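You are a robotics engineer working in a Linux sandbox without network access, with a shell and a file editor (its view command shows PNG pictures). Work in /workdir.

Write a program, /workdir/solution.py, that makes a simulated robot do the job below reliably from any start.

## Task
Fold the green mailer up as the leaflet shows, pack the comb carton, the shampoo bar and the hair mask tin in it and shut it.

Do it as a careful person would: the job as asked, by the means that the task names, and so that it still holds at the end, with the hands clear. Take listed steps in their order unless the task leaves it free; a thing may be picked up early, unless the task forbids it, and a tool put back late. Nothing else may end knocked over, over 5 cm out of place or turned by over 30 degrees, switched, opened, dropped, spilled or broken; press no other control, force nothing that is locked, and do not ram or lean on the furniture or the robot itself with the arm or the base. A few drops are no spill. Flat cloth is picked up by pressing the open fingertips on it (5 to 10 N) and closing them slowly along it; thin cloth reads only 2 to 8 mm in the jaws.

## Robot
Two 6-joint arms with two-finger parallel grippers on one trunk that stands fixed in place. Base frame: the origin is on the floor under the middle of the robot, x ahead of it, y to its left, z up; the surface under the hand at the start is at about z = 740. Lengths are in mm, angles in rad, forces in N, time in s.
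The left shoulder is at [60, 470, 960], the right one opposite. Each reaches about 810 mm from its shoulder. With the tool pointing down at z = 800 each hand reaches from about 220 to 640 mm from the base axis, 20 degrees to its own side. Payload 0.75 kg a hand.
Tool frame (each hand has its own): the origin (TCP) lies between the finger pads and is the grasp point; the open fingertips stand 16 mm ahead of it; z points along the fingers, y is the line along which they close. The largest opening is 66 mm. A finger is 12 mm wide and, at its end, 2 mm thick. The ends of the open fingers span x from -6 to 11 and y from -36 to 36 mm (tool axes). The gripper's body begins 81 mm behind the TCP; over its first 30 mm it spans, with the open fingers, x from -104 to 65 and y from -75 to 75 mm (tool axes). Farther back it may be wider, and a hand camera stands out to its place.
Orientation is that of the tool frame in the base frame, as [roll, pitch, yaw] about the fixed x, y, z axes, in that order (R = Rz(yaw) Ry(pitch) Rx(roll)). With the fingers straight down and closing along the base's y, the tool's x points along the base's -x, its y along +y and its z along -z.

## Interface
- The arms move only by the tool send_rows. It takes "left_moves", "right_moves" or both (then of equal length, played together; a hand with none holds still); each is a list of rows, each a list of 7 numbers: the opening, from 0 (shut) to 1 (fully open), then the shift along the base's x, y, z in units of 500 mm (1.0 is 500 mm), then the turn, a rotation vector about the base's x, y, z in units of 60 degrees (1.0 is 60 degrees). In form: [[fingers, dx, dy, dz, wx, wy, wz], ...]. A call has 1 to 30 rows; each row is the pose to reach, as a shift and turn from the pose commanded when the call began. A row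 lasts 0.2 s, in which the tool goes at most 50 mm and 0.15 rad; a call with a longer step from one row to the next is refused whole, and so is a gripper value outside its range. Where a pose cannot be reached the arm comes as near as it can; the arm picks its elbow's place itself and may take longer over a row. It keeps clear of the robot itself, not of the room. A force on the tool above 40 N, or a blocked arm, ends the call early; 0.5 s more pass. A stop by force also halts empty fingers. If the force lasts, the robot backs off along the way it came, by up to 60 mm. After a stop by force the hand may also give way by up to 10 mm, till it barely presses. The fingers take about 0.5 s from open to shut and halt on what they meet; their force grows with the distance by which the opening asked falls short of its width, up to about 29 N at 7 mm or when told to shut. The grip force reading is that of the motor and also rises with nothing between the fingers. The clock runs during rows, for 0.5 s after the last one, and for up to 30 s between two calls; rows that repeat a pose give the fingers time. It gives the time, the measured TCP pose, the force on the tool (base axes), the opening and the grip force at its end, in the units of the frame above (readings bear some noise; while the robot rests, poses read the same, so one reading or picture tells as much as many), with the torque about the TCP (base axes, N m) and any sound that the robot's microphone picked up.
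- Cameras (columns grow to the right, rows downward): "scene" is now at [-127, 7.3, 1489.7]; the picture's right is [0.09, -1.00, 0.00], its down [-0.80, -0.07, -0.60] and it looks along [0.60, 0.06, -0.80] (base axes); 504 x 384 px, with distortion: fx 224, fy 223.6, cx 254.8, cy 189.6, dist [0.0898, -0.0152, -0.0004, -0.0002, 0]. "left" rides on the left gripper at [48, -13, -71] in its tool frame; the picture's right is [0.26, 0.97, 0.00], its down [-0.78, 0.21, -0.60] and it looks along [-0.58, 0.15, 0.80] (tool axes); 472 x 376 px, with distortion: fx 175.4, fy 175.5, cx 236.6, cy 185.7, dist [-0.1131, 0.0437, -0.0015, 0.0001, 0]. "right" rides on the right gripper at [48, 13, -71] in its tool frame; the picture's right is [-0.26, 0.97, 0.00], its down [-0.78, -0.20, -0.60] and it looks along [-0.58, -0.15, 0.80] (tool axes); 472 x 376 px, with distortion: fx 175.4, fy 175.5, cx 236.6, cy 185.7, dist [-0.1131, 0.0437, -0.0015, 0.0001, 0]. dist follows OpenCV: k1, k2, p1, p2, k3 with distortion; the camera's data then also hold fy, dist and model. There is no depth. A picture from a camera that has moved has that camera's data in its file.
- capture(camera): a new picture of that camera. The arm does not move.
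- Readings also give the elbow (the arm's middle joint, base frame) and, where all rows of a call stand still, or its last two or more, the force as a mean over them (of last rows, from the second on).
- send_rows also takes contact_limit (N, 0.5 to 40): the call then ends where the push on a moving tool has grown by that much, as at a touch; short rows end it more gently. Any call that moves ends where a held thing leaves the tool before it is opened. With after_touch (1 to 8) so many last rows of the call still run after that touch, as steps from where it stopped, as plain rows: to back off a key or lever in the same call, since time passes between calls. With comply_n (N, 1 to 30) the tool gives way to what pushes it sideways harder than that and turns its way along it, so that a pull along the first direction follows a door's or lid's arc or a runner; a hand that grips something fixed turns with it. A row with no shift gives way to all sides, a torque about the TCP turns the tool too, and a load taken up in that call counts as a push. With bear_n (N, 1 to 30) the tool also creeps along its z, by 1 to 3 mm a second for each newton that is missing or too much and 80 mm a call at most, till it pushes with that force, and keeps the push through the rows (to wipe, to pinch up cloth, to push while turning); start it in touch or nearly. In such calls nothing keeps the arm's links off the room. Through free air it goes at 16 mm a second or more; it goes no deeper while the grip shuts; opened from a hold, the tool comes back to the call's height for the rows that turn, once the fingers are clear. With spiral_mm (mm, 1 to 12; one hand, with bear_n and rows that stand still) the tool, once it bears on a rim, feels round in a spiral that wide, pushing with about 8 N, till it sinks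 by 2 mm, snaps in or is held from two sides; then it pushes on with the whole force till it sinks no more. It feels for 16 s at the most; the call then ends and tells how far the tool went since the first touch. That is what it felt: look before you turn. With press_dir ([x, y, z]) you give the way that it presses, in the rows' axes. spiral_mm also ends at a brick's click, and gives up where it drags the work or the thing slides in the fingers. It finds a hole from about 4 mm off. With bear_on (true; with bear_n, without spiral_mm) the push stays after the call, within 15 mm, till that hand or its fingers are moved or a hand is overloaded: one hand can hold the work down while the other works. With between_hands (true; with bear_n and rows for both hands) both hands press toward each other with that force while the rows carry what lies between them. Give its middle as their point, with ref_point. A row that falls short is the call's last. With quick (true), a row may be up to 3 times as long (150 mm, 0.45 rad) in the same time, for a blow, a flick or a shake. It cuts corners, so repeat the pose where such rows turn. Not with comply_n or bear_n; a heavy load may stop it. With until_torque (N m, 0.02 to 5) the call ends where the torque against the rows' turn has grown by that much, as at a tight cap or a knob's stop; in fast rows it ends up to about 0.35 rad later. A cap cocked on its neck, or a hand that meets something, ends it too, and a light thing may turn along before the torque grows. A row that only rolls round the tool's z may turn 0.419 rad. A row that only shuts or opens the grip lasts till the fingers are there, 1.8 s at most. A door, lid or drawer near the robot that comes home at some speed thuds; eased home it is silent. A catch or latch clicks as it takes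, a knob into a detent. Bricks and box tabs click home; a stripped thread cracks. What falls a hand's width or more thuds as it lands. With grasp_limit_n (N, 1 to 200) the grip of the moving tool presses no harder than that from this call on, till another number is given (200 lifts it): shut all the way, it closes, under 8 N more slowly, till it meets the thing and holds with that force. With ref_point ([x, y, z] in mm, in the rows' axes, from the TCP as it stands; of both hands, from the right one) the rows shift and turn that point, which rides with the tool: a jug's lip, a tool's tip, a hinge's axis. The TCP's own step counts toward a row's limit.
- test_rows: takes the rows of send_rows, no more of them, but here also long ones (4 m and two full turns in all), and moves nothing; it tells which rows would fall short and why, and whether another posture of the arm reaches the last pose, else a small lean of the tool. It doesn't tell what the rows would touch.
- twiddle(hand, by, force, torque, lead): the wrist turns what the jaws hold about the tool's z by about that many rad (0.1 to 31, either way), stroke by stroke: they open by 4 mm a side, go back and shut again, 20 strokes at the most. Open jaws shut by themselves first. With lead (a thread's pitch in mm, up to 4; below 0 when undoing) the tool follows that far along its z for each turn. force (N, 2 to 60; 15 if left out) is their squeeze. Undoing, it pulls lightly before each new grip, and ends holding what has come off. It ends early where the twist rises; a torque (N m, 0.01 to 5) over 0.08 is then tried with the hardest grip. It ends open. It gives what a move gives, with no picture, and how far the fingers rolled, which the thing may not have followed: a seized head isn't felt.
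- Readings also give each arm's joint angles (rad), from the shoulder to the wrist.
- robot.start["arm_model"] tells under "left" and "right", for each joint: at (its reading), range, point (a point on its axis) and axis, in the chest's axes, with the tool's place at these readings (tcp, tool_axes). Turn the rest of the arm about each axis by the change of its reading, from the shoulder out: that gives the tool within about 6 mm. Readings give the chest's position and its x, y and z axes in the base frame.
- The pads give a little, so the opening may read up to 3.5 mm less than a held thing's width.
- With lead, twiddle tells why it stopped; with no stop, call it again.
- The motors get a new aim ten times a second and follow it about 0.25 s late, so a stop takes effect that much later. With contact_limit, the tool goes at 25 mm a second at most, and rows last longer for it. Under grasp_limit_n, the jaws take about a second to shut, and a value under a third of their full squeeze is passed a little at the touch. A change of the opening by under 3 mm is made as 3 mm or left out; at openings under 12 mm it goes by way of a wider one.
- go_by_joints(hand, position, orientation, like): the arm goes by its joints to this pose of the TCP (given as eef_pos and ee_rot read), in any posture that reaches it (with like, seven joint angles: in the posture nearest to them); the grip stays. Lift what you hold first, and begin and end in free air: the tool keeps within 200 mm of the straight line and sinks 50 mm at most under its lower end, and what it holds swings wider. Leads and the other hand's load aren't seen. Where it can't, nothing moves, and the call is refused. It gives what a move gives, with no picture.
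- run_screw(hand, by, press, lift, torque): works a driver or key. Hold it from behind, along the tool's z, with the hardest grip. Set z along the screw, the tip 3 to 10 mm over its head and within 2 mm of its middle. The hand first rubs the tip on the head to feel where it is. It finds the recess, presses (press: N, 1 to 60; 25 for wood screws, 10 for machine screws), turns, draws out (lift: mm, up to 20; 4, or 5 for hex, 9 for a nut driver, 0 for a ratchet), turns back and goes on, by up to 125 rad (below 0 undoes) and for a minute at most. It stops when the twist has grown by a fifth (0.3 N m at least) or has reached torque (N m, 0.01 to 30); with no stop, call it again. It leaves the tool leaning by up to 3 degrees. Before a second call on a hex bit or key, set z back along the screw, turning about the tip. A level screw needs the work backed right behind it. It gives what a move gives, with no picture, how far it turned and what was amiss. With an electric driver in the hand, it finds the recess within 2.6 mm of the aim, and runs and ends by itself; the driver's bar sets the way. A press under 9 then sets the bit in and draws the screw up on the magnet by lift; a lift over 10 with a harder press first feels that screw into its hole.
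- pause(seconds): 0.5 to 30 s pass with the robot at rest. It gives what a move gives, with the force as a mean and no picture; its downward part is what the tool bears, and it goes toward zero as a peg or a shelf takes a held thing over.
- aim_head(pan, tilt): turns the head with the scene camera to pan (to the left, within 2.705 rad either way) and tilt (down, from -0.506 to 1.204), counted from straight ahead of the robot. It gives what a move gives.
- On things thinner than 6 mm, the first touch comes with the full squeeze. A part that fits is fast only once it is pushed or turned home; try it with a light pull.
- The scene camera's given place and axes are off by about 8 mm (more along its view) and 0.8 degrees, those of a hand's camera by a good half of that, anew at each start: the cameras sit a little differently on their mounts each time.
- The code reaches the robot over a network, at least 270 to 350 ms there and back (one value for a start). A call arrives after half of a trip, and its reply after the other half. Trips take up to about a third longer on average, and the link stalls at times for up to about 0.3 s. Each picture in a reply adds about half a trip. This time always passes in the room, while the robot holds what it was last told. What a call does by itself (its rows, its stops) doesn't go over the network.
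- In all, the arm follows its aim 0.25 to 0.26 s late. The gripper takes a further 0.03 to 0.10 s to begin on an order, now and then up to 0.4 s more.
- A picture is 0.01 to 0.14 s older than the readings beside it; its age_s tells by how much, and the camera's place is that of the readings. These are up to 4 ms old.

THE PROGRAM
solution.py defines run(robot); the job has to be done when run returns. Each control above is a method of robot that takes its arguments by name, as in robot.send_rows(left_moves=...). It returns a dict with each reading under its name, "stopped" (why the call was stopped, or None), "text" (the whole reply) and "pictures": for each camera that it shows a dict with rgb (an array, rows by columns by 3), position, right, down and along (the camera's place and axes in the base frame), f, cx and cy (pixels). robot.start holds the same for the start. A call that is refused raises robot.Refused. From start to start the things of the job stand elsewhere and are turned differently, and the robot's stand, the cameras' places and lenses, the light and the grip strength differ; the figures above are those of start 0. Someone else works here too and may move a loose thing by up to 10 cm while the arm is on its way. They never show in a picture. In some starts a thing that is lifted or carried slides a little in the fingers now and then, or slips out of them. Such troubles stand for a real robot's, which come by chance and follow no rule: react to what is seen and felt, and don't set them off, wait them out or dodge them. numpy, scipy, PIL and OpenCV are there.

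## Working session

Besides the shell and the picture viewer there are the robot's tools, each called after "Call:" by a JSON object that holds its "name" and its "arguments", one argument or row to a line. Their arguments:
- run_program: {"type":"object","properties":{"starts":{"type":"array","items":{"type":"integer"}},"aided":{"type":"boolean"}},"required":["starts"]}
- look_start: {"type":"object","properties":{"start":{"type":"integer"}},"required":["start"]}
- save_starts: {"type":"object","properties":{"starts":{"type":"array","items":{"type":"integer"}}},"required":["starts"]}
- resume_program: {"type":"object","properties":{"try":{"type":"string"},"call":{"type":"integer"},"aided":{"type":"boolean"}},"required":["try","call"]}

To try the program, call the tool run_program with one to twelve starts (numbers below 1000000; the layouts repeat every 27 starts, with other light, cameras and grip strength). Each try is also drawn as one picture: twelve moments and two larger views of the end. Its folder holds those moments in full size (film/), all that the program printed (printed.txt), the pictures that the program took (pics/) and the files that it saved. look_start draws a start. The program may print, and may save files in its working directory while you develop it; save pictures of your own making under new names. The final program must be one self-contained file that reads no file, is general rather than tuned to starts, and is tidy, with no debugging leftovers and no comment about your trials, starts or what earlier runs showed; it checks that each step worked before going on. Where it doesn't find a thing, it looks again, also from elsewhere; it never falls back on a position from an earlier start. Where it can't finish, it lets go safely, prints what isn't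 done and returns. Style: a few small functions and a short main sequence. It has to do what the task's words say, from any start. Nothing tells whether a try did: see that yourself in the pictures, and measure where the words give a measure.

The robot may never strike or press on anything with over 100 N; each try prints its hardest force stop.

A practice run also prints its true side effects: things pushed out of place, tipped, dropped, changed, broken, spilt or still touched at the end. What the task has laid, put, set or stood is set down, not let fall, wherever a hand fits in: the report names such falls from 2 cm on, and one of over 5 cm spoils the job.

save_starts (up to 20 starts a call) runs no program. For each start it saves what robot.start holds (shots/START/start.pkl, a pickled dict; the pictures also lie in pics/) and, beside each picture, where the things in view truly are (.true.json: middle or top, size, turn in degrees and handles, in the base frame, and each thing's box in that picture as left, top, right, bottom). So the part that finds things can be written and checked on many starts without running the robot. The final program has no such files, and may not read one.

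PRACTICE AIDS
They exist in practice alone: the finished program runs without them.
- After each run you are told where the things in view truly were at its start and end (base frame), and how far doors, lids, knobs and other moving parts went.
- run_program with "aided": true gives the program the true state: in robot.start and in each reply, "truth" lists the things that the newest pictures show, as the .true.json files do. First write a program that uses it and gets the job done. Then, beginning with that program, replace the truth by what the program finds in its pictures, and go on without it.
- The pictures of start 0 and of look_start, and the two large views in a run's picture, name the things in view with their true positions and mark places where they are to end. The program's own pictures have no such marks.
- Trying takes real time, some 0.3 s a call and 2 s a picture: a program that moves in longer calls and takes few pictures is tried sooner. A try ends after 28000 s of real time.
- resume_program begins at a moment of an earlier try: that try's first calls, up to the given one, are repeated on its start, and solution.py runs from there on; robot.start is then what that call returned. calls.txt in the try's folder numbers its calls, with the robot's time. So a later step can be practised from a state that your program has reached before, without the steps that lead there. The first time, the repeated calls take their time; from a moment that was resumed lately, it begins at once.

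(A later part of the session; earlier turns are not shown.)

```bash
cd /workdir; cat src/c_see.py src/c_track.py src/c_wares.py src/d_cal.py
```

```text
# ------------------------------------------------------------------ vision

CARD, WALL = 3.0, 9.0
WOOD = np.array([0.25, 0.33, 4.8])
HALF_OUTLINE = [
    [(10, -130), (90, -130)], [(92, -128), (118, -126.5), (143, -111), (143, -62.5)],
    [(145, -60.5), (164, -60.5)], [(172, -55), (241, -55), (241, -46)], [(241, -17), (241, 17)],
    [(241, 46), (241, 55), (172, 55)], [(164, 60.5), (145, 60.5)],
    [(143, 62.5), (143, 111), (118, 126.5), (98, 128)],
    [(96, 136), (108, 142), (125, 157), (143, 180), (143, 215), (83, 237)],
    [(76, 247), (76, 290), (73.6, 299), (67, 305.6), (58, 308), (0, 308)]]


def outline_points(step=3.0):
    """Points on the flat blank's rim, and the rim's outward normals there."""
    points, normals = [], []
    for line in HALF_OUTLINE:
        for a, b in zip(np.array(line[:-1], float), np.array(line[1:], float)):
            n, d = max(int(np.linalg.norm(b - a) / step), 1), unit(b - a)
            for x, y in a + (np.arange(n)[:, None] + 0.5) / n * (b - a):
                points += [[x, y, CARD], [-x, y, CARD]]
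                normals += [[d[1], -d[0], 0], [-d[1], -d[0], 0]]
    return np.array(points), np.array(normals)


RIM, RIM_OUT = outline_points()


def camera_pose(picture):
    return pose(picture["position"], frame(picture["along"], picture["right"]))


def project(picture, camera, points):
    """Pixels of points, for a camera whose pose is given in the points' frame."""
    p = apply(inv(camera), points)
    depth = np.maximum(p[..., 2], 1e-3)
    x, y = np.clip(p[..., 0] / depth, -9, 9), np.clip(p[..., 1] / depth, -9, 9)
    k1, k2, p1, p2, _ = picture.get("dist", np.zeros(5))
    r = x * x + y * y
    k = 1 + k1 * np.minimum(r, 4) + k2 * np.minimum(r, 4) ** 2
    u = x * k + 2 * p1 * x * y + p2 * (r + 2 * x * x)
    v = y * k + p1 * (r + 2 * y * y) + 2 * p2 * x * y
    return np.stack([u * picture["f"] + picture["cx"], v * picture.get("fy", picture["f"]) + picture["cy"]], -1)


def sample(image, pixels, outside=0.0):
    return map_coordinates(image, [pixels[..., 1], pixels[..., 0]], order=1, cval=outside)


def colours(picture):
    """Redness, yellowness and lightness."""
    r, g, b = np.log(cv2.GaussianBlur(picture["rgb"].astype(np.float32), (0, 0), 0.7) + 8).transpose(2, 0, 1)
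    return np.stack([r - g, g - b, g], -1)


def wood_colour(colour):
    wood = colour[((colour > [0.07, 0.2, 4.3]) & (colour < [0.55, 0.6, 9])).all(-1)]
    return np.median(wood, axis=0) if len(wood) > 300 else WOOD


def white_balance(picture):
    """The gains that take a camera's colour cast off the table's wood."""
    red, yellow, _ = wood_colour(colours(picture)) - WOOD
    return np.exp(1.07 * np.array([-red, 0, yellow]))


def greenness(picture):
    """Above 0.1 on the mailer, under -0.06 on the wood, near 0 on the robot."""
    rgb = cv2.GaussianBlur(picture["rgb"].astype(np.float32), (0, 0), 0.6)
    return (rgb[..., 1] - rgb[..., 0]) / (rgb[..., 1] + rgb[..., 0] + 25)


def rim_score(picture, cameras, inset):
    """For each camera pose (mailer's frame), how much of the rim has green inside and wood outside."""
    signed = cv2.GaussianBlur(np.clip((greenness(picture) - 0.02) * 10, -1, 1), (0, 0), 1.5)
    pairs = RIM[::3] + np.array([-inset, inset])[:, None, None] * RIM_OUT[::3]
    values = sample(signed, np.array([project(picture, C, pairs) for C in cameras]))
    return (np.maximum(values[:, 0], 0) * np.maximum(-values[:, 1], 0)).sum(1)


def grid(*axes):
    return np.stack(np.meshgrid(*axes), -1).reshape(-1, len(axes))


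def find_rim(picture, camera, green, reach):
    """The rim points that show near their projections: (points, pixels, normals in the picture)."""
    pixels = project(picture, camera, RIM)
    along = project(picture, camera, RIM + np.cross(RIM_OUT, Z)) - pixels
    normals = along[:, ::-1] * [1, -1] / (np.linalg.norm(along, axis=1, keepdims=True) + 1e-9)
    normals *= np.sign(np.sum(normals * (project(picture, camera, RIM + RIM_OUT) - pixels), 1, keepdims=True))
    s = np.arange(-reach - 2, reach + 2.01, 0.5)
    g = sample(green, pixels[:, None] + s[:, None] * normals[:, None], np.nan)
    drop = np.nan_to_num(np.where((g[:, :-8] > 0.1) & (g[:, 8:] < -0.05), g[:, 3:-5] - g[:, 5:-3], 0))
    weight = drop * (abs(np.arange(drop.shape[1]) - drop.argmax(1)[:, None]) <= 2)
    found = drop.max(1) > 0.03
    shift = (weight * s[4:-4]).sum(1)[found] / weight.sum(1)[found]
    return RIM[found], pixels[found] + shift[:, None] * normals[found], normals[found]


def fit_blank(picture, camera, reaches=(10, 7, 5, 3, 3)):
    """The camera's pose in the flat blank's frame, a whitening matrix of its error, and the points that fit."""
    green = greenness(picture)
    for reach in reaches:
        points, pixels, normals = find_rim(picture, camera, green, reach)
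        off = lambda C: np.sum((project(picture, C, points) - pixels) * normals, 1)
        for _ in range(3):
            r = off(camera)
            J = np.column_stack([(off(camera @ small(e)) - r) / 0.01 for e in np.eye(6) * 0.01])
            w = 1 / (1 + (5 * r / reach) ** 2)
            H = J.T @ (J * w[:, None]) + np.eye(6) * 0.01
            camera = camera @ small(-np.linalg.solve(H, J.T @ (w * r)))
    spread = np.linalg.inv(H) * 1.2 + np.diag([0.5, 0.5, 0.5, 0.1, 0.1, 0.1]) ** 2
    return camera, np.linalg.cholesky(np.linalg.inv(spread)).T, int((abs(r) < 0.8).sum())


def blank_from_hand(picture, camera, doubt):
    """Fits the blank from a camera pose (blank's frame) whose axes may be off by doubt degrees."""
    for span, count, inset in ((doubt, int(doubt) + 2, 9), (1.5, 4, 6)):
        steps = np.linspace(-span, span, count)
        tried = [camera @ small(np.r_[0, 0, 0, t]) for t in grid(steps, steps, steps)]
        camera = tried[rim_score(picture, tried, inset).argmax()]
    return fit_blank(picture, camera)


# ------------------------------------------- the partly folded mailer's pose

def rays_of(picture, pixels):
    """Unit rays, in the camera's axes, through pixels."""
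    if not len(pixels):
        return np.zeros((0, 3))
    K = np.array([[picture["f"], 0, picture["cx"]], [0, picture.get("fy", picture["f"]), picture["cy"]], [0, 0, 1]])
    flat_rays = cv2.undistortPointsIter(np.array(pixels, float).reshape(-1, 1, 2), K, np.array(picture["dist"], float),
                                        None, None, (cv2.TERM_CRITERIA_COUNT, 20, 0))[:, 0]
    rays = np.c_[flat_rays, np.ones(len(flat_rays))]
    return rays / np.linalg.norm(rays, axis=1, keepdims=True)


def green_border(picture, most=500):
    """The pixels at which the mailer's green meets the table's wood, and the way out of the green there."""
    green = greenness(picture)
    mask = np.uint8(green > 0.03)
    rows, columns = np.nonzero(mask - cv2.erode(mask, cv2.getStructuringElement(cv2.MORPH_CROSS, (3, 3))))
    slope = np.stack(np.gradient(cv2.GaussianBlur(green, (0, 0), 1.3))[::-1], -1)[rows, columns]
    out = -slope / (np.linalg.norm(slope, axis=1, keepdims=True) + 1e-9)
    pixels = np.c_[columns, rows]
    line = lambda steps: pixels[:, None] + np.array(steps)[:, None] * out[:, None]
    g = sample(green, line([-2, 3, 5, 7]), np.nan)
    d = sample(picture["rgb"] @ np.array([-1.0, 1, 0]), line(np.arange(-2, 3.1, 0.5)))
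    inside = np.clip((d - d[:, -1:]) / np.maximum(d[:, :1] - d[:, -1:], 1), 0, 1).sum(1) * 0.5 - 2.25
    good = np.flatnonzero((g[:, 0] > 0.1) & (g[:, 1:].max(1) < -0.05))
    good = good[::len(good) // most + 1]
    return pixels[good] + inside[good, None] * out[good], out[good]


SLOTS = [[(x - 2.4, y - 13), (x + 2.4, y - 13), (x + 2.4, y + 13), (x - 2.4, y + 13)]
         for x in (-85.9, 85.9) for y in (-31.5, 31.5)]
CORNERS = np.array([[[*outline[min(i, len(outline) - 1)], 0, 1] for i in range(10)]
                    for outline in SLOTS + [panel[3] for panel in PANELS.values()]], float)


def beyond(poses, eye, rays):
    """By what angle each ray from eye passes outside each panel; below 0 it meets the panel."""
    poses = poses[[0] * len(SLOTS) + list(range(len(poses)))]
    facing = np.sign(np.einsum("pi,pi->p", eye - poses[:, :3, 3], poses[:, :3, 2]) - CARD / 2)
    corners = CORNERS + np.where(facing > 0, CARD, 0)[:, None, None] * np.array([0, 0, 1, 0])
    corners = np.einsum("pij,pkj->pki", poses[:, :3], corners) - eye
    normals = np.cross(corners, np.roll(corners, -1, 1)) * facing[:, None, None]
    size = np.linalg.norm(normals, axis=2, keepdims=True)
    slots, panels = np.split((normals / (size + 1e-9) @ rays.T - (size < 1e-6)).max(1), [len(SLOTS)])
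    panels[0] = np.maximum(panels[0], -slots.min(0))
    return panels


class View:
    """A picture with the true pose of its camera."""

    def __init__(self, picture, camera):
        self.camera = camera
        border, out = green_border(picture)
        self.rays = rays_of(picture, border)
        self.out = rays_of(picture, border + out) - self.rays
        self.pixel = np.linalg.norm(self.out, axis=1)

    def misses(self, poses, shift=np.zeros(6), step=0.0):
        """By how many pixels the border, moved out by step, lies outside the panels."""
        camera = self.camera @ small(shift)
        rays = self.rays + np.reshape(step, (-1, 1)) * self.out
        return beyond(poses, camera[:3, 3], rays @ camera[:3, :3].T).min(0) / self.pixel


def placed(box, angles):
    poses = panel_poses(angles)
    return box @ np.array([poses[name] for name in PANELS])


def fit_mailer(views, box, angles, doubts):
    """The pose and the crease angles that fit the views, and the share of the border that fits."""
    names = list(doubts)
    scale = np.array([10, 10, 4] + [doubts[name] for name in names])
    n, wobble = len(scale), np.array([0.7] * 3 + [0.2] * 3)

    def state(x):
        dx, dy, yaw, *folds = x[:n] * scale
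        return (slid(box, dx, dy, yaw),
                {**angles, **{name: angles.get(name, 0) + fold for name, fold in zip(names, folds)}})

    x = np.zeros(n + 6 * len(views))
    for width in (16, 16, 12, 8, 8, 5, 3, 2, 1.5, 1.5):
        models = [placed(*state(x + e)) for e in np.eye(n + 1, len(x), -1) * 0.01]
        H, slope, fitting = np.eye(len(x)), x.copy(), []
        for i, view in enumerate(views):
            own = slice(n + 6 * i, n + 6 * i + 6)
            r = view.misses(models[0], x[own] * wobble)
            J = np.zeros((len(r), len(x)))
            J[:, :n] = np.transpose([view.misses(model, x[own] * wobble) - r for model in models[1:]]) / 0.01
            J[:, own] = np.transpose([view.misses(models[0], (x[own] + e) * wobble) - r for e in np.eye(6) * 0.1]) / 0.1
            open_beyond = view.misses(models[0], x[own] * wobble, 4 - np.minimum(r, 0)) > np.maximum(r, 0) + 1
            w = open_beyond / (1 + (r / width) ** 2) ** 2 / (2 + width) ** 2 * (abs(J).max(1, initial=0) < 150)
            H += J.T @ (J * w[:, None])
            slope += J.T @ (w * r)
            fitting += list(open_beyond & (abs(r) < 2))
        x -= np.linalg.solve(H, slope)
    return *state(x), np.mean(fitting or 0)


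def inner_points(angles):
    """Points spread over all panels, in the mailer's frame."""
    cells, poses = grid(np.arange(-234, 240, 18.0), np.arange(-127, 308, 18.0), [0]), panel_poses(angles)
    inside = lambda outline: [cv2.pointPolygonTest(np.float32(outline), (x, y), False) > 0 for x, y, _ in cells]
    return np.vstack([apply(poses[name], cells[inside(panel[3])]) for name, panel in PANELS.items()])


def search_mailer(picture, camera, angles, guess, span, turning):
    """The pose within span (mm) and turning (degrees) of a guess at which the mailer covers most green; or None."""
    green, points = greenness(picture), inner_points(angles)
    signed = cv2.GaussianBlur(np.float32(green > 0.08) - np.float32(green < -0.06), (0, 0), 2)
    best = guess
    for step, reach, turns in ((20, span, turning), (6, 24, 10), (2, 6, 3)):
        shifts = np.arange(-reach, reach + 1, step)
        tried = [slid(best, *move) for move in grid(shifts, shifts, np.arange(-turns, turns + 0.1, step / 2.5))]
        scores = sample(signed, project(picture, camera, np.array([apply(T, points) for T in tried]))).mean(1)
        best = tried[scores.argmax()]
    return best if scores.max() > 0.4 else None


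# --------------------------------------------------------------- the goods
# A good's own frame: origin under its middle, x along its length.

COMB, SHAMPOO, TIN = "comb carton", "shampoo bar", "hair mask tin"
GOODS = {COMB: (110, 42, 16), SHAMPOO: (72, 48, 20), TIN: (56, 56, 18)}
# The least and most redness, yellowness and lightness, beside the table's wood.
COLOURS = {COMB: ([-0.2, 0.33, -1.5], [0.25, 9, 9]), SHAMPOO: ([0.17, -9, -2], [9, -0.17, 9]),
           TIN: ([-0.35, -0.5, -0.45], [-0.1, -0.13, 9]), "wood": ([-0.09, -0.14, -0.7], [0.15, 0.15, 0.4]),
           "glare": ([-0.35, -0.5, 0.3], [9, 9, 9])}


def colour_mask(picture, name):
    colour = colours(picture)
    colour -= wood_colour(colour)
    return np.float32(((colour > COLOURS[name][0]) & (colour < COLOURS[name][1])).all(-1))


def rim_of(name):
    """Points round a good's foot, and the outward normals there."""
    length, width, _ = GOODS[name]
    if name == TIN:
        normals = np.array([rot(Z, angle) @ X for angle in range(0, 360, 10)])
        return normals * (width / 2 - 1), normals
    sides = [(s * n * a / 2 + t * np.cross(Z, n) * b / 2, s * n) for n, a, b in ((X, length, width), (Y, width, length))
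             for s in (-1, 1) for t in np.linspace(-0.75, 0.75, 9)]
    return np.array(sides).transpose(1, 0, 2)


def find_good(name, picture, camera, middle=(430, -260), span=(300, 700), foot=TABLE):
    """The pose of a good that stands at the height foot, within span of middle; or None."""
    mask, (points, normals), height = colour_mask(picture, name), rim_of(name), GOODS[name][2]
    cells = grid(*(np.arange(m - s, m + s, 6.0) for m, s in zip(middle, span)), [foot + height])
    cells = cells[sample(cv2.blur(mask, (5, 5)), project(picture, camera, cells)) > 0.2]
    if not len(cells):
        return None
    if name != TIN:
        mask = np.maximum(mask, 0.85 * colour_mask(picture, "glare"))
    mask = cv2.GaussianBlur(mask, (0, 0), 1)

    def scores(tried, inset):
        axes = Rotation.from_rotvec(np.radians(tried[:, 2:]) * Z).as_matrix().transpose(0, 2, 1)
        rim, out = points @ axes + np.c_[tried[:, :2], 0 * tried[:, 2] + foot][:, None], normals @ axes
        rim[..., 2] += height * ((np.sum(out * (camera[:3, 3] - rim), -1) < 0) | (name == TIN))
        inside, outside = (sample(mask, project(picture, camera, rim + d * out), d > 0) for d in (-inset, inset))
        return np.mean(inside * (1 - outside), axis=1)

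    turning = name != TIN
    tried = np.array([[x, y, yaw] for x, y, _ in cells for yaw in range(0, 1 + 170 * turning, 15)])
    best = tried[scores(tried, 7).argmax()]
    for step, inset in ((2, 4), (0.7, 2), (0.3, 1.5)):
        tried = best + step * grid(range(-3, 4), range(-3, 4), np.arange(-3 * turning, 3 * turning + 1) * 1.5)
        best = tried[scores(tried, inset).argmax()]
    return pose([*best[:2], foot], rot(Z, best[2])) if scores(best[None], 6)[0] > 0.6 else None


# ------------------------------------------------------------- calibration

# Views of the blank: point looked at (mailer's frame), distance, lean outwards, lean aside, roll.
VIEWS = [(0, 40, 300, 5, 0, 0), (0, 0, 210, 25, 30, 30), (0, 60, 200, 25, 25, 100), (0, 100, 230, 25, -5, 150),
         (0, 40, 190, 30, -30, 70), (0, 20, 200, 10, -25, -30), (0, 60, 220, 10, 0, -110)]
HULL = np.array([[0, y, 16] for y in (-36, 36)] + [[-104, y, z] for y in (-25, 25) for z in (-81, -140)]
                + [[x, y, z] for x in (-35, 35) for y in (-75, 75) for z in (-81, -125)] + [[65, 0, -70]])


def leaning(hand, point, out, aside=0, roll=0):
    """Tool axes that lean away from the shoulder by out degrees, as seen from there towards point."""
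    x, y = (point - shoulder(hand))[:2]
    return turn(Z * np.arctan2(y, x)) @ rot(Y, -out) @ rot(X, aside) @ DOWN @ rot(Z, roll)


def parked(hand):
    point = np.array([340.0, 340.0 * SIDE[hand], 980.0])
    return pose(point, leaning(hand, point, 10))


def view_pose(arm, target, distance, out, aside, roll, floor=TABLE + 50):
    """A pose from which the hand's camera has target in the half of its picture that the fingers leave free."""
    for more in range(0, 60, 5):
        R = leaning(arm.name, target, out + more, aside, roll)
        camera = pose(R=R) @ CAMERA[arm.name]
        T = pose(target - apply(camera, distance * unit([0, -0.4, 1])), R)
        hull = apply(T, HULL)
        T[2, 3] += max(0, floor - hull[:, 2].min(), 880 - hull[hull[:, 0] < 215, 2].min(initial=880))
        q = arm.joints(T)
        if margin(q) > 0.12 and q[2] > 0.9 and hull[:, 0].max() < 630:
            return T
    return None


def by_joints(arm, T):
    """A path to T that is straight in the joints, but does not dip."""
    a, b, errors, height = arm.aim.copy(), arm.joints(T), arm.errors.copy(), arm.goal[2, 3]

    def way(u):
        tool = true_tool(arm.name, a + u * (b - a), errors)
        tool[2, 3] = max(tool[2, 3], mix(height, T[2, 3], u))
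        return tool
    return way


def joints_of(hand, picture):
    return inverse(hand, camera_pose(picture) @ inv(CAMERA[hand]))


class Survey:
    """Finds the arms' errors and the flat blank's pose from the hand cameras' views of the blank."""

    def __init__(self, rig, guess):
        self.rig, self.guess, self.shift, self.views = rig, guess, np.zeros(3), []
        for hand in HANDS:
            rig[hand].errors = np.zeros(18)

    @property
    def blank(self):
        return slid(self.guess, *self.shift)

    def add(self, hand, picture):
        q = joints_of(hand, picture)
        known = sum(view[0] == hand for view in self.views)
        expected = inv(self.blank) @ true_camera(hand, q, self.rig[hand].errors)
        camera, weights, count = blank_from_hand(picture, expected, (9, 7, 5, 3)[min(known, 3)])
        if count < 130:
            return False
        self.views.append((hand, q, camera, weights))
        self.solve()
        return True

    def solve(self):
        def residuals(x):
            errors, blank = dict(zip(HANDS, x[:36].reshape(2, 18) * ERROR_SPREAD)), slid(self.guess, *x[36:])
            return np.concatenate([x[:36], x[36:] / [12, 12, 1]]
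                                  + [W @ local(blank @ C, true_camera(h, q, errors[h])) for h, q, C, W in self.views])

        x = descend(residuals, np.concatenate([self.rig[h].errors / ERROR_SPREAD for h in HANDS] + [self.shift]), 4)
        for hand, errors in zip(HANDS, x[:36].reshape(2, 18)):
            self.rig[hand].errors = errors * ERROR_SPREAD
        self.shift = x[36:]

    def look_round(self, hand):
        """Tells whether enough of the views showed the blank."""
        arm, s, good = self.rig[hand], SIDE[hand], 0
        for x, y, distance, out, aside, roll in VIEWS:
            T = view_pose(arm, apply(self.blank, [x, y, 0]), distance, out, aside * s, roll * s)
            if T is not None:
                self.rig.go({hand: by_joints(arm, T)}, speed=200, rest=1)
                with suppress(Stopped):
                    self.rig.run()
                good += self.add(hand, self.rig.look(hand))
        self.rig.go({hand: by_joints(arm, parked(hand))}, speed=200)
        return good >= 4


def blank_in_scene(rig):
    """The flat blank's pose as the head's camera has it; the head turns if it has to."""
    for pan in (None, -0.5, 0.2):
        if pan is not None:
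            rig.robot.aim_head(pan=pan, tilt=0.9)
        picture = rig.look("scene")
        blank = search_mailer(picture, camera_pose(picture), {}, flat(340, -130, -90), 220, 64)
        if blank is not None:
            return blank
    raise Failed("the flat mailer was not found")


def calibrate(rig):
    """Calibrates the arms. Gives the blank's pose and the correction for the head's camera."""
    rig.command({hand: parked(hand) for hand in HANDS})
    rig.forget()
    rig.robot.aim_head(pan=-0.22, tilt=0.9)
    after = blank_in_scene(rig)
    for _ in range(3):
        survey = Survey(rig, after)
        seen = survey.look_round(RIGHT) and survey.look_round(LEFT)
        after = blank_in_scene(rig)
        if seen and apart(after, survey.guess) < 7:
            return survey.blank, survey.blank @ inv(after)
    raise Failed("the hands' cameras could not be calibrated on the flat mailer")
```

```bash
cd /workdir; cat src/e_job.py src/f_walls.py src/g_sides.py
```

```text
# ------------------------------------------------------- the state of work

def axes(lean, toward, camera):
    """Tool axes: the fingers point down, by lean degrees towards one compass direction; the camera is on another."""
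    return rot(Z, toward) @ rot(Y, -lean) @ DOWN @ rot(Z, toward + 180 - camera)


def tip_at(point, R, tip=TIP):
    """The tool's pose with axes R and a fingertip at a point."""
    return pose(np.array(point, float) - R @ tip, R)


def finger(R, way, opening):
    """In the tool's frame, the tip of the finger that lies farther along a direction."""
    return TIP + np.sign(R[:, 1] @ way) * opening / 2 * Y


def through(points, u):
    """The point at 0..1 of a line through evenly timed points."""
    return np.array([np.interp(u, np.linspace(0, 1, len(points)), column) for column in np.transpose(points)])


class Job:
    """Where the mailer and the goods are, how far each crease is bent, and the moves that all steps share."""

    def __init__(self, rig):
        self.rig, self.angles, self.goods, self.bare = rig, {}, {}, []
        self.box, self.head_error = calibrate(rig)

    def panel(self, name, angles):
        """A panel's pose in the mailer's frame, with some creases at other angles than they have."""
        return panel_poses({**self.angles, **angles})[name]

    def shot(self, camera):
        """A new picture, and the true pose of its camera."""
        picture = self.rig.look(camera)
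        if camera == "scene":
            return picture, self.head_error @ camera_pose(picture)
        return picture, true_camera(camera, joints_of(camera, picture), self.rig[camera].errors)

    def locate(self, doubts={}, undone={}):
        """Corrects the mailer's pose and the doubtful angles; takes the undone angles if they fit clearly better."""
        views = [View(*self.shot(hand)) for hand in HANDS]

        def fit_from(guess):
            yield fit_mailer(views, guess, self.angles, doubts)
            if undone:
                *fit, share = fit_mailer(views, guess, self.angles | undone, doubts | dict.fromkeys(undone, 10))
                yield *fit, share - 0.08
        fits = list(fit_from(self.box))
        for camera in ("scene", *HANDS):
            if max(fit[2] for fit in fits) < 0.45:
                guess = search_mailer(*self.shot(camera), self.angles, self.box, 120, 32)
                fits += [] if guess is None else fit_from(guess)
        self.box, self.angles, share = max(fits, key=lambda fit: fit[2])
        require(share > 0.25, "the mailer is not to be seen in the shape that it should have")

    def travel(self, hand, T, opening):
        self.rig.go({hand: by_joints(self.rig[hand], T)}, speed=200, opening={hand: opening})
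        self.rig.settle(hand)

    def hover(self, hand, place, opening, doubts={}, undone={}):
        """Goes to a pose that place() gives from the mailer's, and follows the mailer if it has moved."""
        for _ in range(3):
            aim = place()
            self.travel(hand, aim, opening)
            self.locate(doubts, undone)
            if apart(aim, place()) < 8:
                return

    def park(self, hand):
        self.rig.go({hand: by_joints(self.rig[hand], parked(hand))}, speed=200)

    def watch(self, hand):
        """Puts a free hand where its camera sees the mailer's side."""
        s = -SIDE[hand]
        self.travel(hand, self.box @ tip_at([s * 190, -20, 130], axes(20, 90 + s * 50, 90 - s * 40)), 0)

    def press(self, hand, force, rest=1):
        self.rig.go({}, push={hand: [0, 0, -force]}, rest=rest)

    def back_off(self, hand, distance, opening=None):
        self.press(hand, 0, 0)
        if opening is not None:
            self.rig.go({}, opening={hand: opening}, rest=4)
        self.rig.go({hand: self.rig[hand].goal @ pose([0, 0, -distance])}, rest=2)

    def pinch(self, hand, what, thickness=CARD):
        """Shuts the jaws and makes sure that card of that thickness is between them."""
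        self.rig.go({}, opening={hand: 0}, rest=4)
        self.rig.run()
        require(-2.2 < self.rig[hand].gap - thickness < 3, f"the {what} is not in the jaws")

    def trace(self, hand, shape, keys, speed, steps=4):
        """Goes through the poses and openings that shape gives along a line of keys."""
        for u in np.linspace(0, 1, steps * (len(keys) - 1) + 1)[1:]:
            T, opening = shape(self, hand, *through(keys, u))
            self.rig.go({hand: T}, speed=speed, opening={hand: opening})

    def carry(self, hand, goal, limit=np.inf, lift=4):
        """Slides the held mailer over the table, with its rim short of a limit ahead."""
        grip, start = inv(self.box) @ self.rig[hand].goal, self.box

        def way(u):
            box = between(start, goal, u)
            return pose([min(0, limit - apply(box, RIM)[:, 0].max()), 0, lift * min(1, 8 * u, 8 - 8 * u)]) @ box @ grip
        self.rig.go({hand: way}, speed=70, push={hand: [0, 0, 0]})
        self.box = way(1) @ inv(grip)

    def tilt(self, hand, point, axis, degrees, grip):
        """Tips the held mailer about a line of its own frame."""
        self.rig.go({hand: self.box @ pose(point, rot(axis, degrees)) @ pose(-np.array(point, float)) @ grip}, speed=50)


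# ------------------------------------------------ the front and back walls
# Card springs back, so each crease is bent well past its place. The right hand holds the mailer by HANDLE.

HANDLE = "right back ear"
STATION_FRONT = flat(370, -50, -142)
FRONT_AXES = axes(50, 55, -35)


def peel_handle(job, force):
    """One fingertip presses beside the ear's crease, the other lifts its edge by friction. Tells whether it is up."""
    rig = job.rig
    grip = lambda angle, z, shift: raised(job.box @ job.panel(HANDLE, {HANDLE: angle}) @ tip_at(
        [146.5 - shift, 88, 0], axes(2.9, 180, 270), TIP - 30 * Y), z)
    job.hover(RIGHT, lambda: grip(-1.5, 30, 0), 60)
    top = max(a for a in range(25, 51, 5) if a == 25 or margin(rig[RIGHT].joints(grip(a, 6, 0))) > 0.06)
    rig.go({RIGHT: grip(-1.5, -1, 0)}, speed=40)
    job.press(RIGHT, force)
    with suppress(Stopped):
        rig.run()
        rig.go({RIGHT: lambda u: grip(mix(-1.5, 2, u), -2, 2 * u)}, speed=4, opening={RIGHT: 40})
        rig.go({RIGHT: lambda u: grip(mix(2, top, u), -2, 2.5)}, speed=60)
        rig.run(grasp_limit_n=7)
    rig.go({RIGHT: grip(top, 6, 2.5)}, opening={RIGHT: rig[RIGHT].gap + 6}, push={RIGHT: [0, 0, 0]}, rest=1)
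    rig.go({RIGHT: grip(top / 2, 55, 0)})
    rig.run(grasp_limit_n=200)
    job.angles[HANDLE] = 18
    job.locate({HANDLE: 12})
    return job.angles[HANDLE] > 8


def handle_grip(job, angle):
    return job.box @ job.panel(HANDLE, {HANDLE: angle}) @ tip_at([127, 88, 1.5], axes(90, 180, 270))


def take_handle(job):
    """Slips a finger under the peeled ear, pinches it and stands it up."""
    rig, R = job.rig, axes(50, 180, 270)
    low = lambda x, z: job.box @ tip_at([x, 88, z], R, finger(R, -Z, 28))
    job.travel(RIGHT, low(152, 30), 26)
    rig.go({RIGHT: low(150, 5)}, speed=60)
    rig.go({RIGHT: low(129, 5)}, speed=40, rest=2)
    rig.go({RIGHT: handle_grip(job, 40)}, speed=20, opening={RIGHT: 0}, rest=2)
    job.pinch(RIGHT, HANDLE)
    if min(rig[RIGHT].joints(handle_grip(job, angle))[4] for angle in range(40, 91, 5)) < 0.3:
        job.carry(RIGHT, slid(job.box, 0, 0, 16), FAR_EDGE)
    rig.go({RIGHT: lambda u: handle_grip(job, mix(40, 90, u))})
    job.angles[HANDLE] = 90


def under_front_wall(job):
    """The right hand tips the blank so that a left finger gets under its front edge; then it holds the floor down."""
    rig, grip = job.rig, inv(job.box) @ job.rig[RIGHT].goal
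    low = lambda y, z: job.box @ tip_at([-24, y, z], FRONT_AXES, finger(FRONT_AXES, -Z, 42))
    rig.go({RIGHT: handle_grip(job, 120)}, rest=3)
    rig.go({RIGHT: job.box @ grip})
    job.travel(LEFT, low(-150, 35), 40)
    job.tilt(RIGHT, [0, 300, 0], X, -3.2, grip)
    rig.go({LEFT: low(-148, 4)}, speed=60, rest=2)
    rig.go({LEFT: low(-117, 4)}, speed=50)
    job.tilt(RIGHT, [0, 300, 0], X, 0, grip)
    job.back_off(RIGHT, 50, 56)
    job.angles.update({"front": 10, HANDLE: 59})
    job.box = slid(job.box, -3, 4, 0)
    floor = lambda z: job.box @ tip_at([-12, 28, z], axes(25, -125, -35))
    job.travel(RIGHT, floor(85), 56)
    rig.go({RIGHT: floor(2)}, opening={RIGHT: 0})
    job.press(RIGHT, 17)
    job.locate({"front": 8, HANDLE: 10})


def raise_front_wall(job):
    """The left finger swings the wall up and presses it nearly flat on the floor, so that it stays upright."""
    rig = job.rig

    def arc(angle, opening=22):
        tip = apply(job.panel("front", {"front": angle}), [-24, np.interp(angle, [75, 135], [-117, -123]), -1])
        return job.box @ tip_at(tip, FRONT_AXES, finger(FRONT_AXES, -Z, opening + 2))
    rig.go({LEFT: lambda u: arc(mix(10, 70, u), 40)}, speed=70)
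    rig.go({LEFT: arc(75)}, opening={LEFT: 22})
    job.angles["front"] = 70
    job.locate({"front": 10}, {"front": 0})
    require(job.angles["front"] > 40, "the front wall has not come up")
    rig.go({LEFT: lambda u: arc(mix(75, 135, u))}, speed=70)
    rig.go({LEFT: lambda u: arc(mix(135, 150, u))}, speed=30, rest=1)
    for force in (10, 20, 29):
        rig.go({}, push={LEFT: job.box[:3, :3] @ [0, 0.35 * force, -0.94 * force]}, rest=force // 2)
    job.angles.update({"front": 89, "left front ear": -37, "right front ear": -37})
    rig.go({LEFT: lambda u: arc(mix(145, 80, u))}, speed=100, push={LEFT: [0, 0, 0]})
    job.back_off(LEFT, 70)
    job.back_off(RIGHT, 100)
    job.locate({"front": 6, "left front ear": 8, "right front ear": 8})
    require(job.angles["front"] > 75, "the front wall does not stay up")


def raise_back_wall(job):
    """The right hand swings the wall up by its ear, and goes on holding it; a left finger keeps the blank in place."""
    rig = job.rig
    grip = lambda angle, x=0, z=0: job.box @ pose([x, 0, z]) @ job.panel("back", {"back": angle}) @ tip_at(
        [90, 66, 39], axes(66, -90, 90))
    stop = lambda y, z: job.box @ tip_at([42, y, z], axes(50, 60, -30))
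    job.travel(LEFT, stop(-105, 40), 0)
    job.hover(RIGHT, lambda: grip(0, 14, 45) @ pose([0, 0, -20]), 60, {HANDLE: 10})
    rig.go({RIGHT: grip(0, 14), LEFT: stop(-75, 10)}, speed=80)
    rig.go({RIGHT: grip(0), LEFT: stop(-64, 10)}, speed=30, opening={RIGHT: 30})
    job.pinch(RIGHT, HANDLE)
    job.angles.update({"back": 45, HANDLE: 90})
    rig.go({RIGHT: lambda u: grip(45 * u)}, speed=60, rest=4)
    job.back_off(LEFT, 100)
    swing_back(job, 70, 5)
    swing_back(job, 91, 10)
    job.press(RIGHT, 10, 8)


def swing_back(job, angle, force):
    """Turns the back wall by its held ear, and presses the mailer on the table."""
    wall = lambda angle: job.box @ job.panel("back", {"back": angle})
    start = job.angles["back"]
    grip = inv(wall(start)) @ job.rig[RIGHT].goal
    job.rig.go({RIGHT: lambda u: wall(mix(start, angle, u)) @ grip}, speed=70, push={RIGHT: [0, 0, -min(force, 7)]})
    job.press(RIGHT, force)
    job.angles["back"] = angle


def raise_walls(job):
    require(any(peel_handle(job, force) for force in (10.5, 8, 11, 9, 12)), "the ear could not be lifted off the table")
    take_handle(job)
    job.carry(RIGHT, STATION_FRONT, FAR_EDGE)
    job.locate()
    under_front_wall(job)
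    raise_front_wall(job)
    raise_back_wall(job)


# ------------------------------------------------- the ears and side walls

STATION = {LEFT: flat(380, -50, -119), RIGHT: flat(385, 20, -78)}
# Pushing the left back ear in: its angle, the tip's height, and the tool's lean, heading and camera side.
SWEEP = np.array([(0, 35, 52, 20, 172), (28, 35, 50, 30, 163), (50, 35, 41, 40, 150), (75, 35, 34, 50, 135),
                  (100, 36, 30, 60, 120), (130, 38, 30, 72, 105), (165, 40, 38, 78, 95)], float)


def fold_back_ear(job, hand):
    """Shut fingertips push the ear in from under the lid's wing. Tells whether it has stayed in."""
    rig, s, ear = job.rig, -SIDE[hand], hand + " back ear"

    def at(angle, out=0):
        height, lean, *ways = (np.interp(angle, SWEEP[:, 0], column) for column in SWEEP.T[1:])
        point = apply(job.panel(ear, {ear: angle}), [s * (132 + out), 59 + height, -5])
        return job.box @ tip_at(point, axes(lean, *(90 + s * (90 - np.array(ways)))))
    before = job.angles.get(ear, 0)
    job.travel(hand, raised(at(before - 16, 25), 40), 0)
    rig.go({hand: at(before - 16)})
    for start, end, wall, force in ((before - 16, 65, 92, 22), (65, 110, 82, 4), (110, 165, 92, 22)):
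        if hand == LEFT:
            swing_back(job, wall, force)
        job.angles[ear] = end
        rig.go({hand: lambda u: at(mix(start, end, u))}, speed=70, rest=12 if end == 165 else 1)
    job.angles[ear] = 92
    rig.go({hand: lambda u: at(mix(165, 110, u))})
    rig.go({hand: raised(at(105), 60)})
    job.locate({"back": 3}, {ear: min(before, 50)})
    return job.angles[ear] > 70


def fold_front_ear(job, hand):
    """Pinches the ear from above and turns it in; then it draws the front wall upright by it."""
    rig, ear = job.rig, hand + " front ear"
    grip = lambda angle, up=0: raised(job.box @ job.panel(ear, {ear: angle}) @ tip_at(
        [-SIDE[hand] * 129, -110, 1.5], rot(Z, SIDE[hand] * 11) @ axes(90, 90, 0)), up)
    job.hover(hand, lambda: grip(job.angles[ear], 45), 44, {ear: 8, "front": 3})
    start, front = job.angles[ear], job.angles["front"]
    rig.go({hand: grip(start)}, speed=60)
    job.pinch(hand, ear)
    job.angles[ear] = 85
    rig.go({hand: lambda u: grip(mix(start, 162, u))}, rest=12)
    rig.go({hand: lambda u: grip(mix(162, 85, u))})
    job.angles["front"] = 92
    rig.go({hand: grip(85)}, speed=40)
    job.pinch(hand, ear)
    rig.go({}, opening={hand: 14}, rest=2)
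    rig.go({hand: grip(85, 45)})
    job.angles["front"] = front


def fold_ears(job, hand):
    require(any(fold_back_ear(job, hand) for _ in range(2)), f"the {hand} back ear does not stay in")
    if hand == LEFT:
        swing_back(job, 50, 2)
    fold_front_ear(job, hand)


def at_side(job, hand, x, z, lean, opening):
    """The tool with its inner fingertip x out from the middle and z high, leaning outwards; and its opening."""
    s = -SIDE[hand]
    R = rot(X, 8) @ axes(lean, 90 + 90 * s, 90 - s * np.interp(lean, [0, 30, 43], [0, 35, 90]))
    return job.box @ tip_at([s * x, -10, z], R, finger(R, -s * X, opening)), opening


def curl_side(job, hand):
    """The other hand tips the mailer; the fingers get under the side, stand it up and bend it over the ears."""
    rig, s, other = job.rig, -SIDE[hand], HANDS[hand == LEFT]
    grip = inv(job.box) @ rig[other].goal
    arc = [(96 + r * cos(angle), r * sin(angle), 43, 0)
           for angle, r in ((12, 132), (28, 126), (42, 110), (55, 85), (68, 62), (80, 58), (92, 55))]
    job.travel(hand, *at_side(job, hand, 262, 45, 43, 0))
    job.tilt(other, [-s * 93, 0, 0], Y, -s * 5, grip)
    job.trace(hand, at_side, [(262, 45, 43, 0), (258, 8, 43, 0), (230, 8, 43, 0), arc[0]], 50, 1)
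    job.tilt(other, [-s * 93, 0, 0], Y, 0, grip)
    job.angles[hand + " outer"] = 90
    job.trace(hand, at_side, arc, 100, 3)
    rig.go({}, rest=4)
    job.trace(hand, at_side, [arc[-1], (100, 112, 34, 0), (98, 114, 30, 64)], 100)
    job.angles.update({hand + " top": 65, hand + " inner": 14, hand + " front ear": 90, hand + " back ear": 90})
    job.trace(hand, at_side, [(98, 114, 30, 64), (75, 110, 28, 64), (52, 97, 25, 64), (38, 80, 22, 64)], 100, 3)


def dip_inner_wall(job, hand):
    """The inner finger bends the inner wall down, past the tops of the front and back walls."""
    job.locate({"back": 3, hand + " outer": 3, hand + " top": 5, hand + " inner": 5})
    job.trace(hand, at_side, [(38, 80, 22, 64), (58, 82, 18, 42), (59, 66, 12, 39), (61, 57, 8, 36)], 60, 3)
    job.rig.go({}, rest=6)


def lock_side(job, hand):
    """The jaws bring the inner wall against the outer one, and push it down with a light grip till its tabs click."""
    rig = job.rig
    job.trace(hand, at_side, [(61, 57, 8, 36), (52, 42, 4, 45), (53, 26, 0, 44), (62, 20, 0, 35), (72, 20, 0, 24)],
              80, 3)
    rig.run()
    rig.heard = ""
    for force in (200, 6, 200, 4):
        rig.go({hand: at_side(job, hand, 82, 22, 0, 13)[0]}, speed=30, opening={hand: 13}, rest=3)
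        rig.run(grasp_limit_n=200)
        rig.squeeze(hand, force)
        rig.go({hand: at_side(job, hand, 84, 17, 0, 9)[0]}, speed=20, push={hand: [0, 0, -13]}, rest=6)
        job.press(hand, 0, 2)
        with suppress(Stopped):
            rig.run()
        if rig.heard.count("click") >= 2:
            break
    job.back_off(hand, 95, 30)
    rig.run(grasp_limit_n=200)
    job.angles.update({hand + " outer": 90, hand + " top": 85, hand + " inner": 95})
    job.travel(hand, on_side(job, hand, 105), 0)
    job.locate({"back": 2}, {hand + " outer": 48, hand + " top": 40, hand + " inner": 70})
    require(job.angles[hand + " outer"] > 80, f"the {hand} wall's tabs do not hold")


def on_side(job, hand, z):
    return job.box @ tip_at([-SIDE[hand] * 86, -8, z], axes(20, 90, 90 + 90 * SIDE[hand]))


def press_side(job, hand):
    """Shut fingertips press a side wall's tabs all the way home."""
    job.hover(hand, lambda: on_side(job, hand, 105), 0)
    job.rig.go({hand: on_side(job, hand, 75)}, speed=40)
    job.press(hand, 18, 6)
    with suppress(Stopped):
        job.rig.run()
    job.rig.go({hand: on_side(job, hand, 105)}, push={hand: [0, 0, 0]})


def bring_to_left(job):
    """Carries the mailer to the left hand and stands its back wall up. Tells whether it is in good reach there."""
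    swing_back(job, 46, 0)
    job.carry(RIGHT, STATION[LEFT], lift=6)
    job.watch(LEFT)
    swing_back(job, 92, 22)
    job.locate({}, {"back": 20})
    require(job.angles["back"] > 80, "the back wall has not come up")
    return apart(job.box, STATION[LEFT]) < 14


def fold_left_side(job):
    """The right hand holds the back wall, and leans it back where it or the lid's wing is in the way."""
    if not bring_to_left(job):
        bring_to_left(job)
    fold_ears(job, LEFT)
    swing_back(job, 80, 4)
    job.locate({"back": 4})
    curl_side(job, LEFT)
    swing_back(job, 85, 7)
    dip_inner_wall(job, LEFT)
    swing_back(job, 90, 12)
    lock_side(job, LEFT)


def fold_right_side(job):
    """The left hand takes the mailer over, by its finished wall."""
    job.hover(LEFT, lambda: at_side(job, LEFT, 73.5, 105, 0, 30)[0], 30, {HANDLE: 10})
    job.rig.go({LEFT: at_side(job, LEFT, 73.5, 22, 0, 30)[0]}, speed=70)
    job.pinch(LEFT, "left wall", WALL)
    job.back_off(RIGHT, 70, 16)
    job.angles[HANDLE] = 62
    job.locate({"back": 4, HANDLE: 10})
    job.carry(LEFT, STATION[LEFT], lift=2)
    job.press(LEFT, 10)
    job.locate()
    fold_ears(job, RIGHT)
    job.park(RIGHT)
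    job.carry(LEFT, STATION[RIGHT])
    job.press(LEFT, 6)
    job.watch(RIGHT)
    job.locate({"back": 3})
    curl_side(job, RIGHT)
    dip_inner_wall(job, RIGHT)
    lock_side(job, RIGHT)
    job.angles.update({"front": 89, "back": 89})
    job.park(RIGHT)
    job.carry(LEFT, STATION_LID)
    job.back_off(LEFT, 90, 30)
    job.watch(LEFT)
    press_side(job, RIGHT)
    job.park(RIGHT)
    press_side(job, LEFT)
    job.watch(LEFT)
```

```bash
cd /workdir; cat dev.py; cat res.py; cat e61.py; cat an.py; ls runs | tail -30
```

```text
# ---- development helpers
np.set_printoptions(precision=1,suppress=True,linewidth=200)
import pickle, base64, zlib, traceback, sys
class Spy:
    """Counts calls, logs replies and truth."""
    def __init__(s,robot,n=0):
        s.r=robot; s.start=robot.start; s.Refused=robot.Refused; s.n=n; s.log=[]; s.truth={}; s.note(robot.start); s.t=robot.start.get('t',0)
    def note(s,o):
        for t in o.get('truth') or []: s.truth[t['name'].replace('green mailer ','')]=dict(t,n=s.n)
    def __getattr__(s,name):
        f=getattr(s.r,name)
        def call(**k):
            o=f(**k); s.n+=1; s.note(o); s.t=o.get('t',s.t)
            s.log.append((s.n,name,k,o))
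            if name in('send_rows','go_by_joints'):
                extra=[l for l in o['text'].split('\n') if not l.startswith(('t:','left_','right_','chest','head','left joints allow','right joints allow'))]
                if extra: print('   [%d]'%s.n,extra)
            return o
        return call
SHORT={'front wall':'F','back wall':'B','left front ear':'lfe','right front ear':'rfe','left back ear':'lbe','right back ear':'rbe','left outer wall':'LO','left wall top':'LT','left inner wall':'LI','right outer wall':'RO','right wall top':'RT','right inner wall':'RI','lid':'lid','left lid wing':'lw','right lid wing':'rw','tuck flap':'tuck'}
OUT=[]
def say(*a):
    OUT.append(' '.join(str(x) for x in a)); print(*a)
def tell(rig,label='',cams=(),B=None,flush=True):
    if flush: rig.run()
    r=rig.robot; n0=r.n-(0 if flush else 1)
    for c in cams: rig.look(c)
    T=r.truth; m=T.get('green mailer')
    s='[%d %.0fs] %s '%(r.n,r.t,label)
    if m: s+='box%s %d t%d%s | '%([int(v) for v in m['centre']],m['yaw'],m['tilt'],'' if m['n']>=n0 else '?')
    s+=' '.join('%s%d'%(v,T[k]['now']) for k,v in SHORT.items() if k in T and T[k]['n']>=n0 and abs(T[k]['now'])>=1)
    for sd,a in (('left','L'),('right','R')):
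        v=[T.get(sd+k) for k in (' outer wall',' wall top',' inner wall')]
        if all(v) and min(t['n'] for t in v)>=n0 and sum(t['now'] for t in v)>250:
            o,t,i=np.cumsum([t['now'] for t in v]); s+=' %stab%.1f/%.1f'%(a,93+71*cos(o)+7*cos(t)+70*cos(i),1.5+71*sin(o)+7*sin(t)+70*sin(i))
    if B is not None and m:
        for g in GOODS:
            t=T.get(g)
            if t and t['n']>n0 and np.hypot(*np.subtract(t['centre'],m['centre'])[:2])<110: s+=' %s%s t%d'%(g[:4],apply(inv(flat(*m['centre'][:2],m['yaw'])),t['centre']).astype(int),t['tilt'])
    for h in HANDS:
        a=rig[h]
        if a.tool[2,3]<950: s+=' | %s %s e%s F%s g%.0f'%(h[0],np.round(apply(inv(B) if B is not None else np.eye(4),apply(a.tool,TIPDEV))).astype(int),np.round((inv(B)[:3,:3] if B is not None else np.eye(3))@diff(a.goal,a.tool)[:3]).astype(int),np.round(a.force).astype(int),a.gap)
    say(s)
TIPDEV=np.array([2.5,0,16.])
STATES={}
def keep(rig,**k):
    r=rig.robot; rig.robot=None; rep=rig.reply; rig.reply=None
    STATES[r.n]=pickle.dumps(dict(rig=rig,**k)); rig.robot=r; rig.reply=rep; say('KEPT at call',r.n)
class _U(pickle.Unpickler):
    def find_class(s,m,n): return globals()[n] if n in ('Rig','Arm','Survey','Mailer','Job') else super().find_class(m,n)
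def dev(robot,fn):
    import io
    sys.modules.setdefault(__name__,type(sys)(__name__)).__dict__.update({k:v for k,v in globals().items() if isinstance(v,type)})
    st=globals().get('RESUME')
    spy=Spy(robot,st[0] if st else 0)
    try:
        if st:
            k=_U(io.BytesIO(zlib.decompress(base64.b64decode(st[1])))).load(); k['rig'].robot=spy; k['rig'].reply=robot.start; fn(**k)
        else: fn(Rig(spy))
    except Exception: say('EXC',str(sys.exc_info()[1])[:90],[(f.name,f.lineno) for f in traceback.extract_tb(sys.exc_info()[2])[2:]])
    pickle.dump(STATES,open('states.pkl','wb')); pickle.dump([(n,m,k,{a:b for a,b in o.items() if a!='pictures'}) for n,m,k,o in spy.log],open('log.pkl','wb')); open('out.txt','w').write('\n'.join(OUT)+'\n')
    print('\n'*3000)

DRY=False
def _note(self,label,*cams):
    tell(self.rig,label,cams,self.box)
LONG={'front':'front wall','back':'back wall','tuck':'tuck flap','lid':'lid'}
for _s in ('left','right'): LONG.update({_s+' front ear':_s+' front ear',_s+' back ear':_s+' back ear',_s+' outer':_s+' outer wall',_s+' top':_s+' wall top',_s+' inner':_s+' inner wall',_s+' wing':_s+' lid wing'})
_real_locate=Job.locate
_fit=fit_mailer; FITS=[]
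def fit_mailer(*a):
    r=_fit(*a); FITS.append(r); return r
def _locate(self,doubts={},undone={}):
    if DRY: return True
    B0=self.box; n0=self.rig.robot.n; del FITS[:]
    try: _real_locate(self,doubts,undone)
    finally:
        T=self.rig.robot.truth; m=T.get('green mailer')
        s='   [%d] moved %s fit%.2f'%(self.rig.robot.n,local(B0,self.box)[[0,1,5]],max([f[2] for f in FITS] or [0]))
        if m and m['n']>n0 and hasattr(self,'gauge'): s+=' err%s'%local(self.gauge@flat(m['centre'][0],m['centre'][1],m['yaw']),self.box)[[0,1,5]]
        for n in {**doubts,**undone}: t=T.get(LONG[n]); s+=' %s %.0f(%s)'%(SHORT[LONG[n]],self.angles.get(n,0),'%.0f'%t['now'] if t and t['n']>n0 else '?')
        if undone and len(FITS)>1: s+=' ALT %+.2f '%(FITS[1][2]-FITS[0][2])+' '.join('%s%.0f'%(SHORT[LONG[n]],FITS[1][1][n]) for n in undone)
        say(s); tell(self.rig,sys._getframe(1).f_code.co_name.replace('hover',sys._getframe(2).f_code.co_name),(),self.box,False)
Arm.tool=property(lambda s:true_tool(s.name,s.q,s.errors))
_read=Arm.read
def _rd(s,r): _read(s,r); s.force=np.array(r[s.name+'_wrist_force'])
Arm.read=_rd
def newjob(rig):
    j=Job(rig)
    rig.look('scene'); m=rig.robot.truth['green mailer']; j.gauge=j.box@inv(flat(m['centre'][0],m['centre'][1],m['yaw'])); say('gauge',local(flat(m['centre'][0],m['centre'][1],m['yaw']),j.box)[[0,1,5]],'t',rig.robot.t)
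    return j
_find_good=find_good; CUR=[None]
def find_good(name,*a):
    G=_find_good(name,*a); self=CUR[0]
    if DRY or self is None: return G
    t=self.rig.robot.truth.get(name); s='   [%d] %s '%(self.rig.robot.n,name)
    if G is None: s+='NOT SEEN'
    else:
        if name in self.goods: s+='moved %s'%diff(self.goods[name],G)[:2]
        if t and t['n']>=self.rig.robot.n and hasattr(self,'gauge'): e=diff(self.gauge@flat(*t['centre'][:2],t['yaw']),G); s+=' err%s %.0f'%(e[:2],0 if name==TIN else (e[5]+90)%180-90)
    say(s); return G
Job.note=_note; Job.locate=_locate
def _wrap(name):
    f=globals()[name]
    def g(job,*a,**k):
        CUR[0]=job
        if not DRY: say('>>',name,*[x for x in a if isinstance(x,str)]); keep(job.rig,j=job)
        else: tell(job.rig,'before '+name)
        r=f(job,*a,**k)
        if r is not None and not r: say('FALSE',name)
        return r
    globals()[name]=g
for _n in 'set_aside raise_walls peel_handle take_handle under_front_wall raise_front_wall raise_back_wall fold_left_side fold_right_side fold_back_ear fold_front_ear curl_side dip_inner_wall lock_side press_side pack pack_good shut crease_tuck fold_wing shut_lid steer_tuck press_lid'.split(): _wrap(_n)
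STEPS=[(n,globals()[f.__name__]) for n,f in STEPS]
_go0=Rig.go; MG={}
def _go1(self,paths,*a,**k):
    n0=len(self.queue); _go0(self,paths,*a,**k)
    for h in paths:
        q=min((row[h][0] for row in self.queue[n0:]),key=margin)
        if margin(q)<0.1 and not DRY:
            f=sys._getframe(1)
            while f.f_code.co_name in('travel','hover','trace','park','back_off','watch','carry','tilt'): f=f.f_back
            say('MARGIN',f.f_code.co_name,h[0],'%.2f'%margin(q),np.degrees(q).astype(int))
Rig.go=_go1
# res.py RUN CALL : appends the kept state to solution.py
import sys,pickle,base64,zlib,glob
d=glob.glob('/workdir/runs/'+sys.argv[1]+'*')[0]
S=pickle.load(open(d+'/states.pkl','rb')); n=int(sys.argv[2])
open('/workdir/solution.py','a').write('\nRESUME=(%d,%r)\n'%(n,base64.b64encode(zlib.compress(S[n]))))
print(d)
def main(rig,j=None):
    q,rig.queue=rig.queue,[]; say(len(q)); aims={h:rig[h].aim for h in HANDS}
    tell(rig,'set',(LEFT,RIGHT),j.box,False)
    for a,b in ((0,4),(4,7),(7,10),(10,13),(13,16)):
        rig.queue=q[a:b]; rig.run(); rig.origin={h:q[b-1][h][0] for h in HANDS}
        tell(rig,'row%d'%b,(LEFT,),j.box,False)
def run(robot): dev(robot,main)
# an.py [RUN] : one compact story per start
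import sys,glob,re
run=sys.argv[1] if len(sys.argv)>1 else sorted(glob.glob('runs/*'))[-1][5:8]
def val(l,k):
    m=re.search(r'(?<![A-Za-z])'+k+r'(-?\d+)',l.split('|')[1] if '|' in l else ''); return m[1] if m else '_'
KEYS={'peel_handle':'rbe','raise_front_wall':'F','fold_left_side':'B F','fold_back_ear':'lbe rbe','dip_inner_wall':'B LT RT','lock_side':'LT RT','put_in':'','steered':'lid tuck','steer_tuck':'lid tuck lw rw','press_side':'LT RT','end':'lid tuck F B LT RT lw rw'}
for d in sorted(glob.glob(f'runs/{run}_*')):
    try: L=open(d+'/out.txt').read().splitlines()
    except Exception: print(d,'no log'); continue
    o=[]; kept=[]; step=''
    for l in L:
        m=re.match(r'\[(\d+) (\d+)s\] (.*?) box',l)
        if m:
            lab=m[3]; k=KEYS.get(lab)
            if k: o.append(''.join(w[0] for w in lab.split('_'))+':'+'/'.join(val(l,x) for x in k.split()))
            if lab=='end': o.append(m[2]+'s')
            g=re.findall(r'(?:comb|sham|hair)\[.*?\] t\d+',l)
            if g and lab=='steer_tuck' and not any('comb[' in x or 'hair[' in x for x in o): o.append(re.sub(r'\[ +','[',re.sub(' +',' ',' '.join(g))))
        m=re.search(r'\[(\d+)\] moved (\[.*?\]).*fit([\d.]+)(?: err(\[.*?\]))?',l)
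        if m:
            f=lambda s:max(abs(float(x)) for x in s[1:-1].split())
            if float(m[3])<0.5 or f(m[2])>12 or (m[4] and f(m[4])>5): o.append('{%s mv%.0f fit%s err%s}'%(m[1],f(m[2]),m[3],'%.0f'%f(m[4]) if m[4] else '?'))
        if 'ALT' in l and float(re.search(r'ALT (\S+)',l)[1])>0: o.append('A'+re.search(r'ALT (\S+)',l)[1].replace('0.','.'))
        if 'NOT SEEN' in l or l.startswith(('EXC','FALSE')): o.append('\n  '+l.strip()[:260]+'\n  ')
        if l.startswith('MARGIN') and not l.split()[1] in 'grasp pick shift set_down peel_handle'.split(): o.append('M:'+'/'.join(l.split()[1:4]))
        if l.startswith('>>'): step=l[3:]
        if l.startswith('KEPT'): kept.append(step+'@'+l.split()[-1])
    P=[l.strip() for l in open(d+'/printed.txt') if re.match(r'   \[\d+\] \[',l)]
    extra=[l[:150] for l in P if 'left the tool' not in l and 'heard: click' not in l]
    bad=any(l.startswith(('EXC','FALSE')) for l in L)
    print(d[5:],' '.join(o),'clicks',[l[1:l.index(']')] for l in P for _ in range(l.count('click'))],kept[-4:] if bad else '',*extra[:4])
093_start200
093_start201
093_start204
094_start204
095_start138
095_start139
095_start140
095_start200
095_start201
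095_start204
096_start140
097_start141
097_start142
097_start143
097_start144
097_start145
097_start146
097_start147
097_start148
098_start141
099_start143
100_start149
100_start150
100_start151
100_start152
100_start153
100_start154
100_start155
100_start169
101_start151
```

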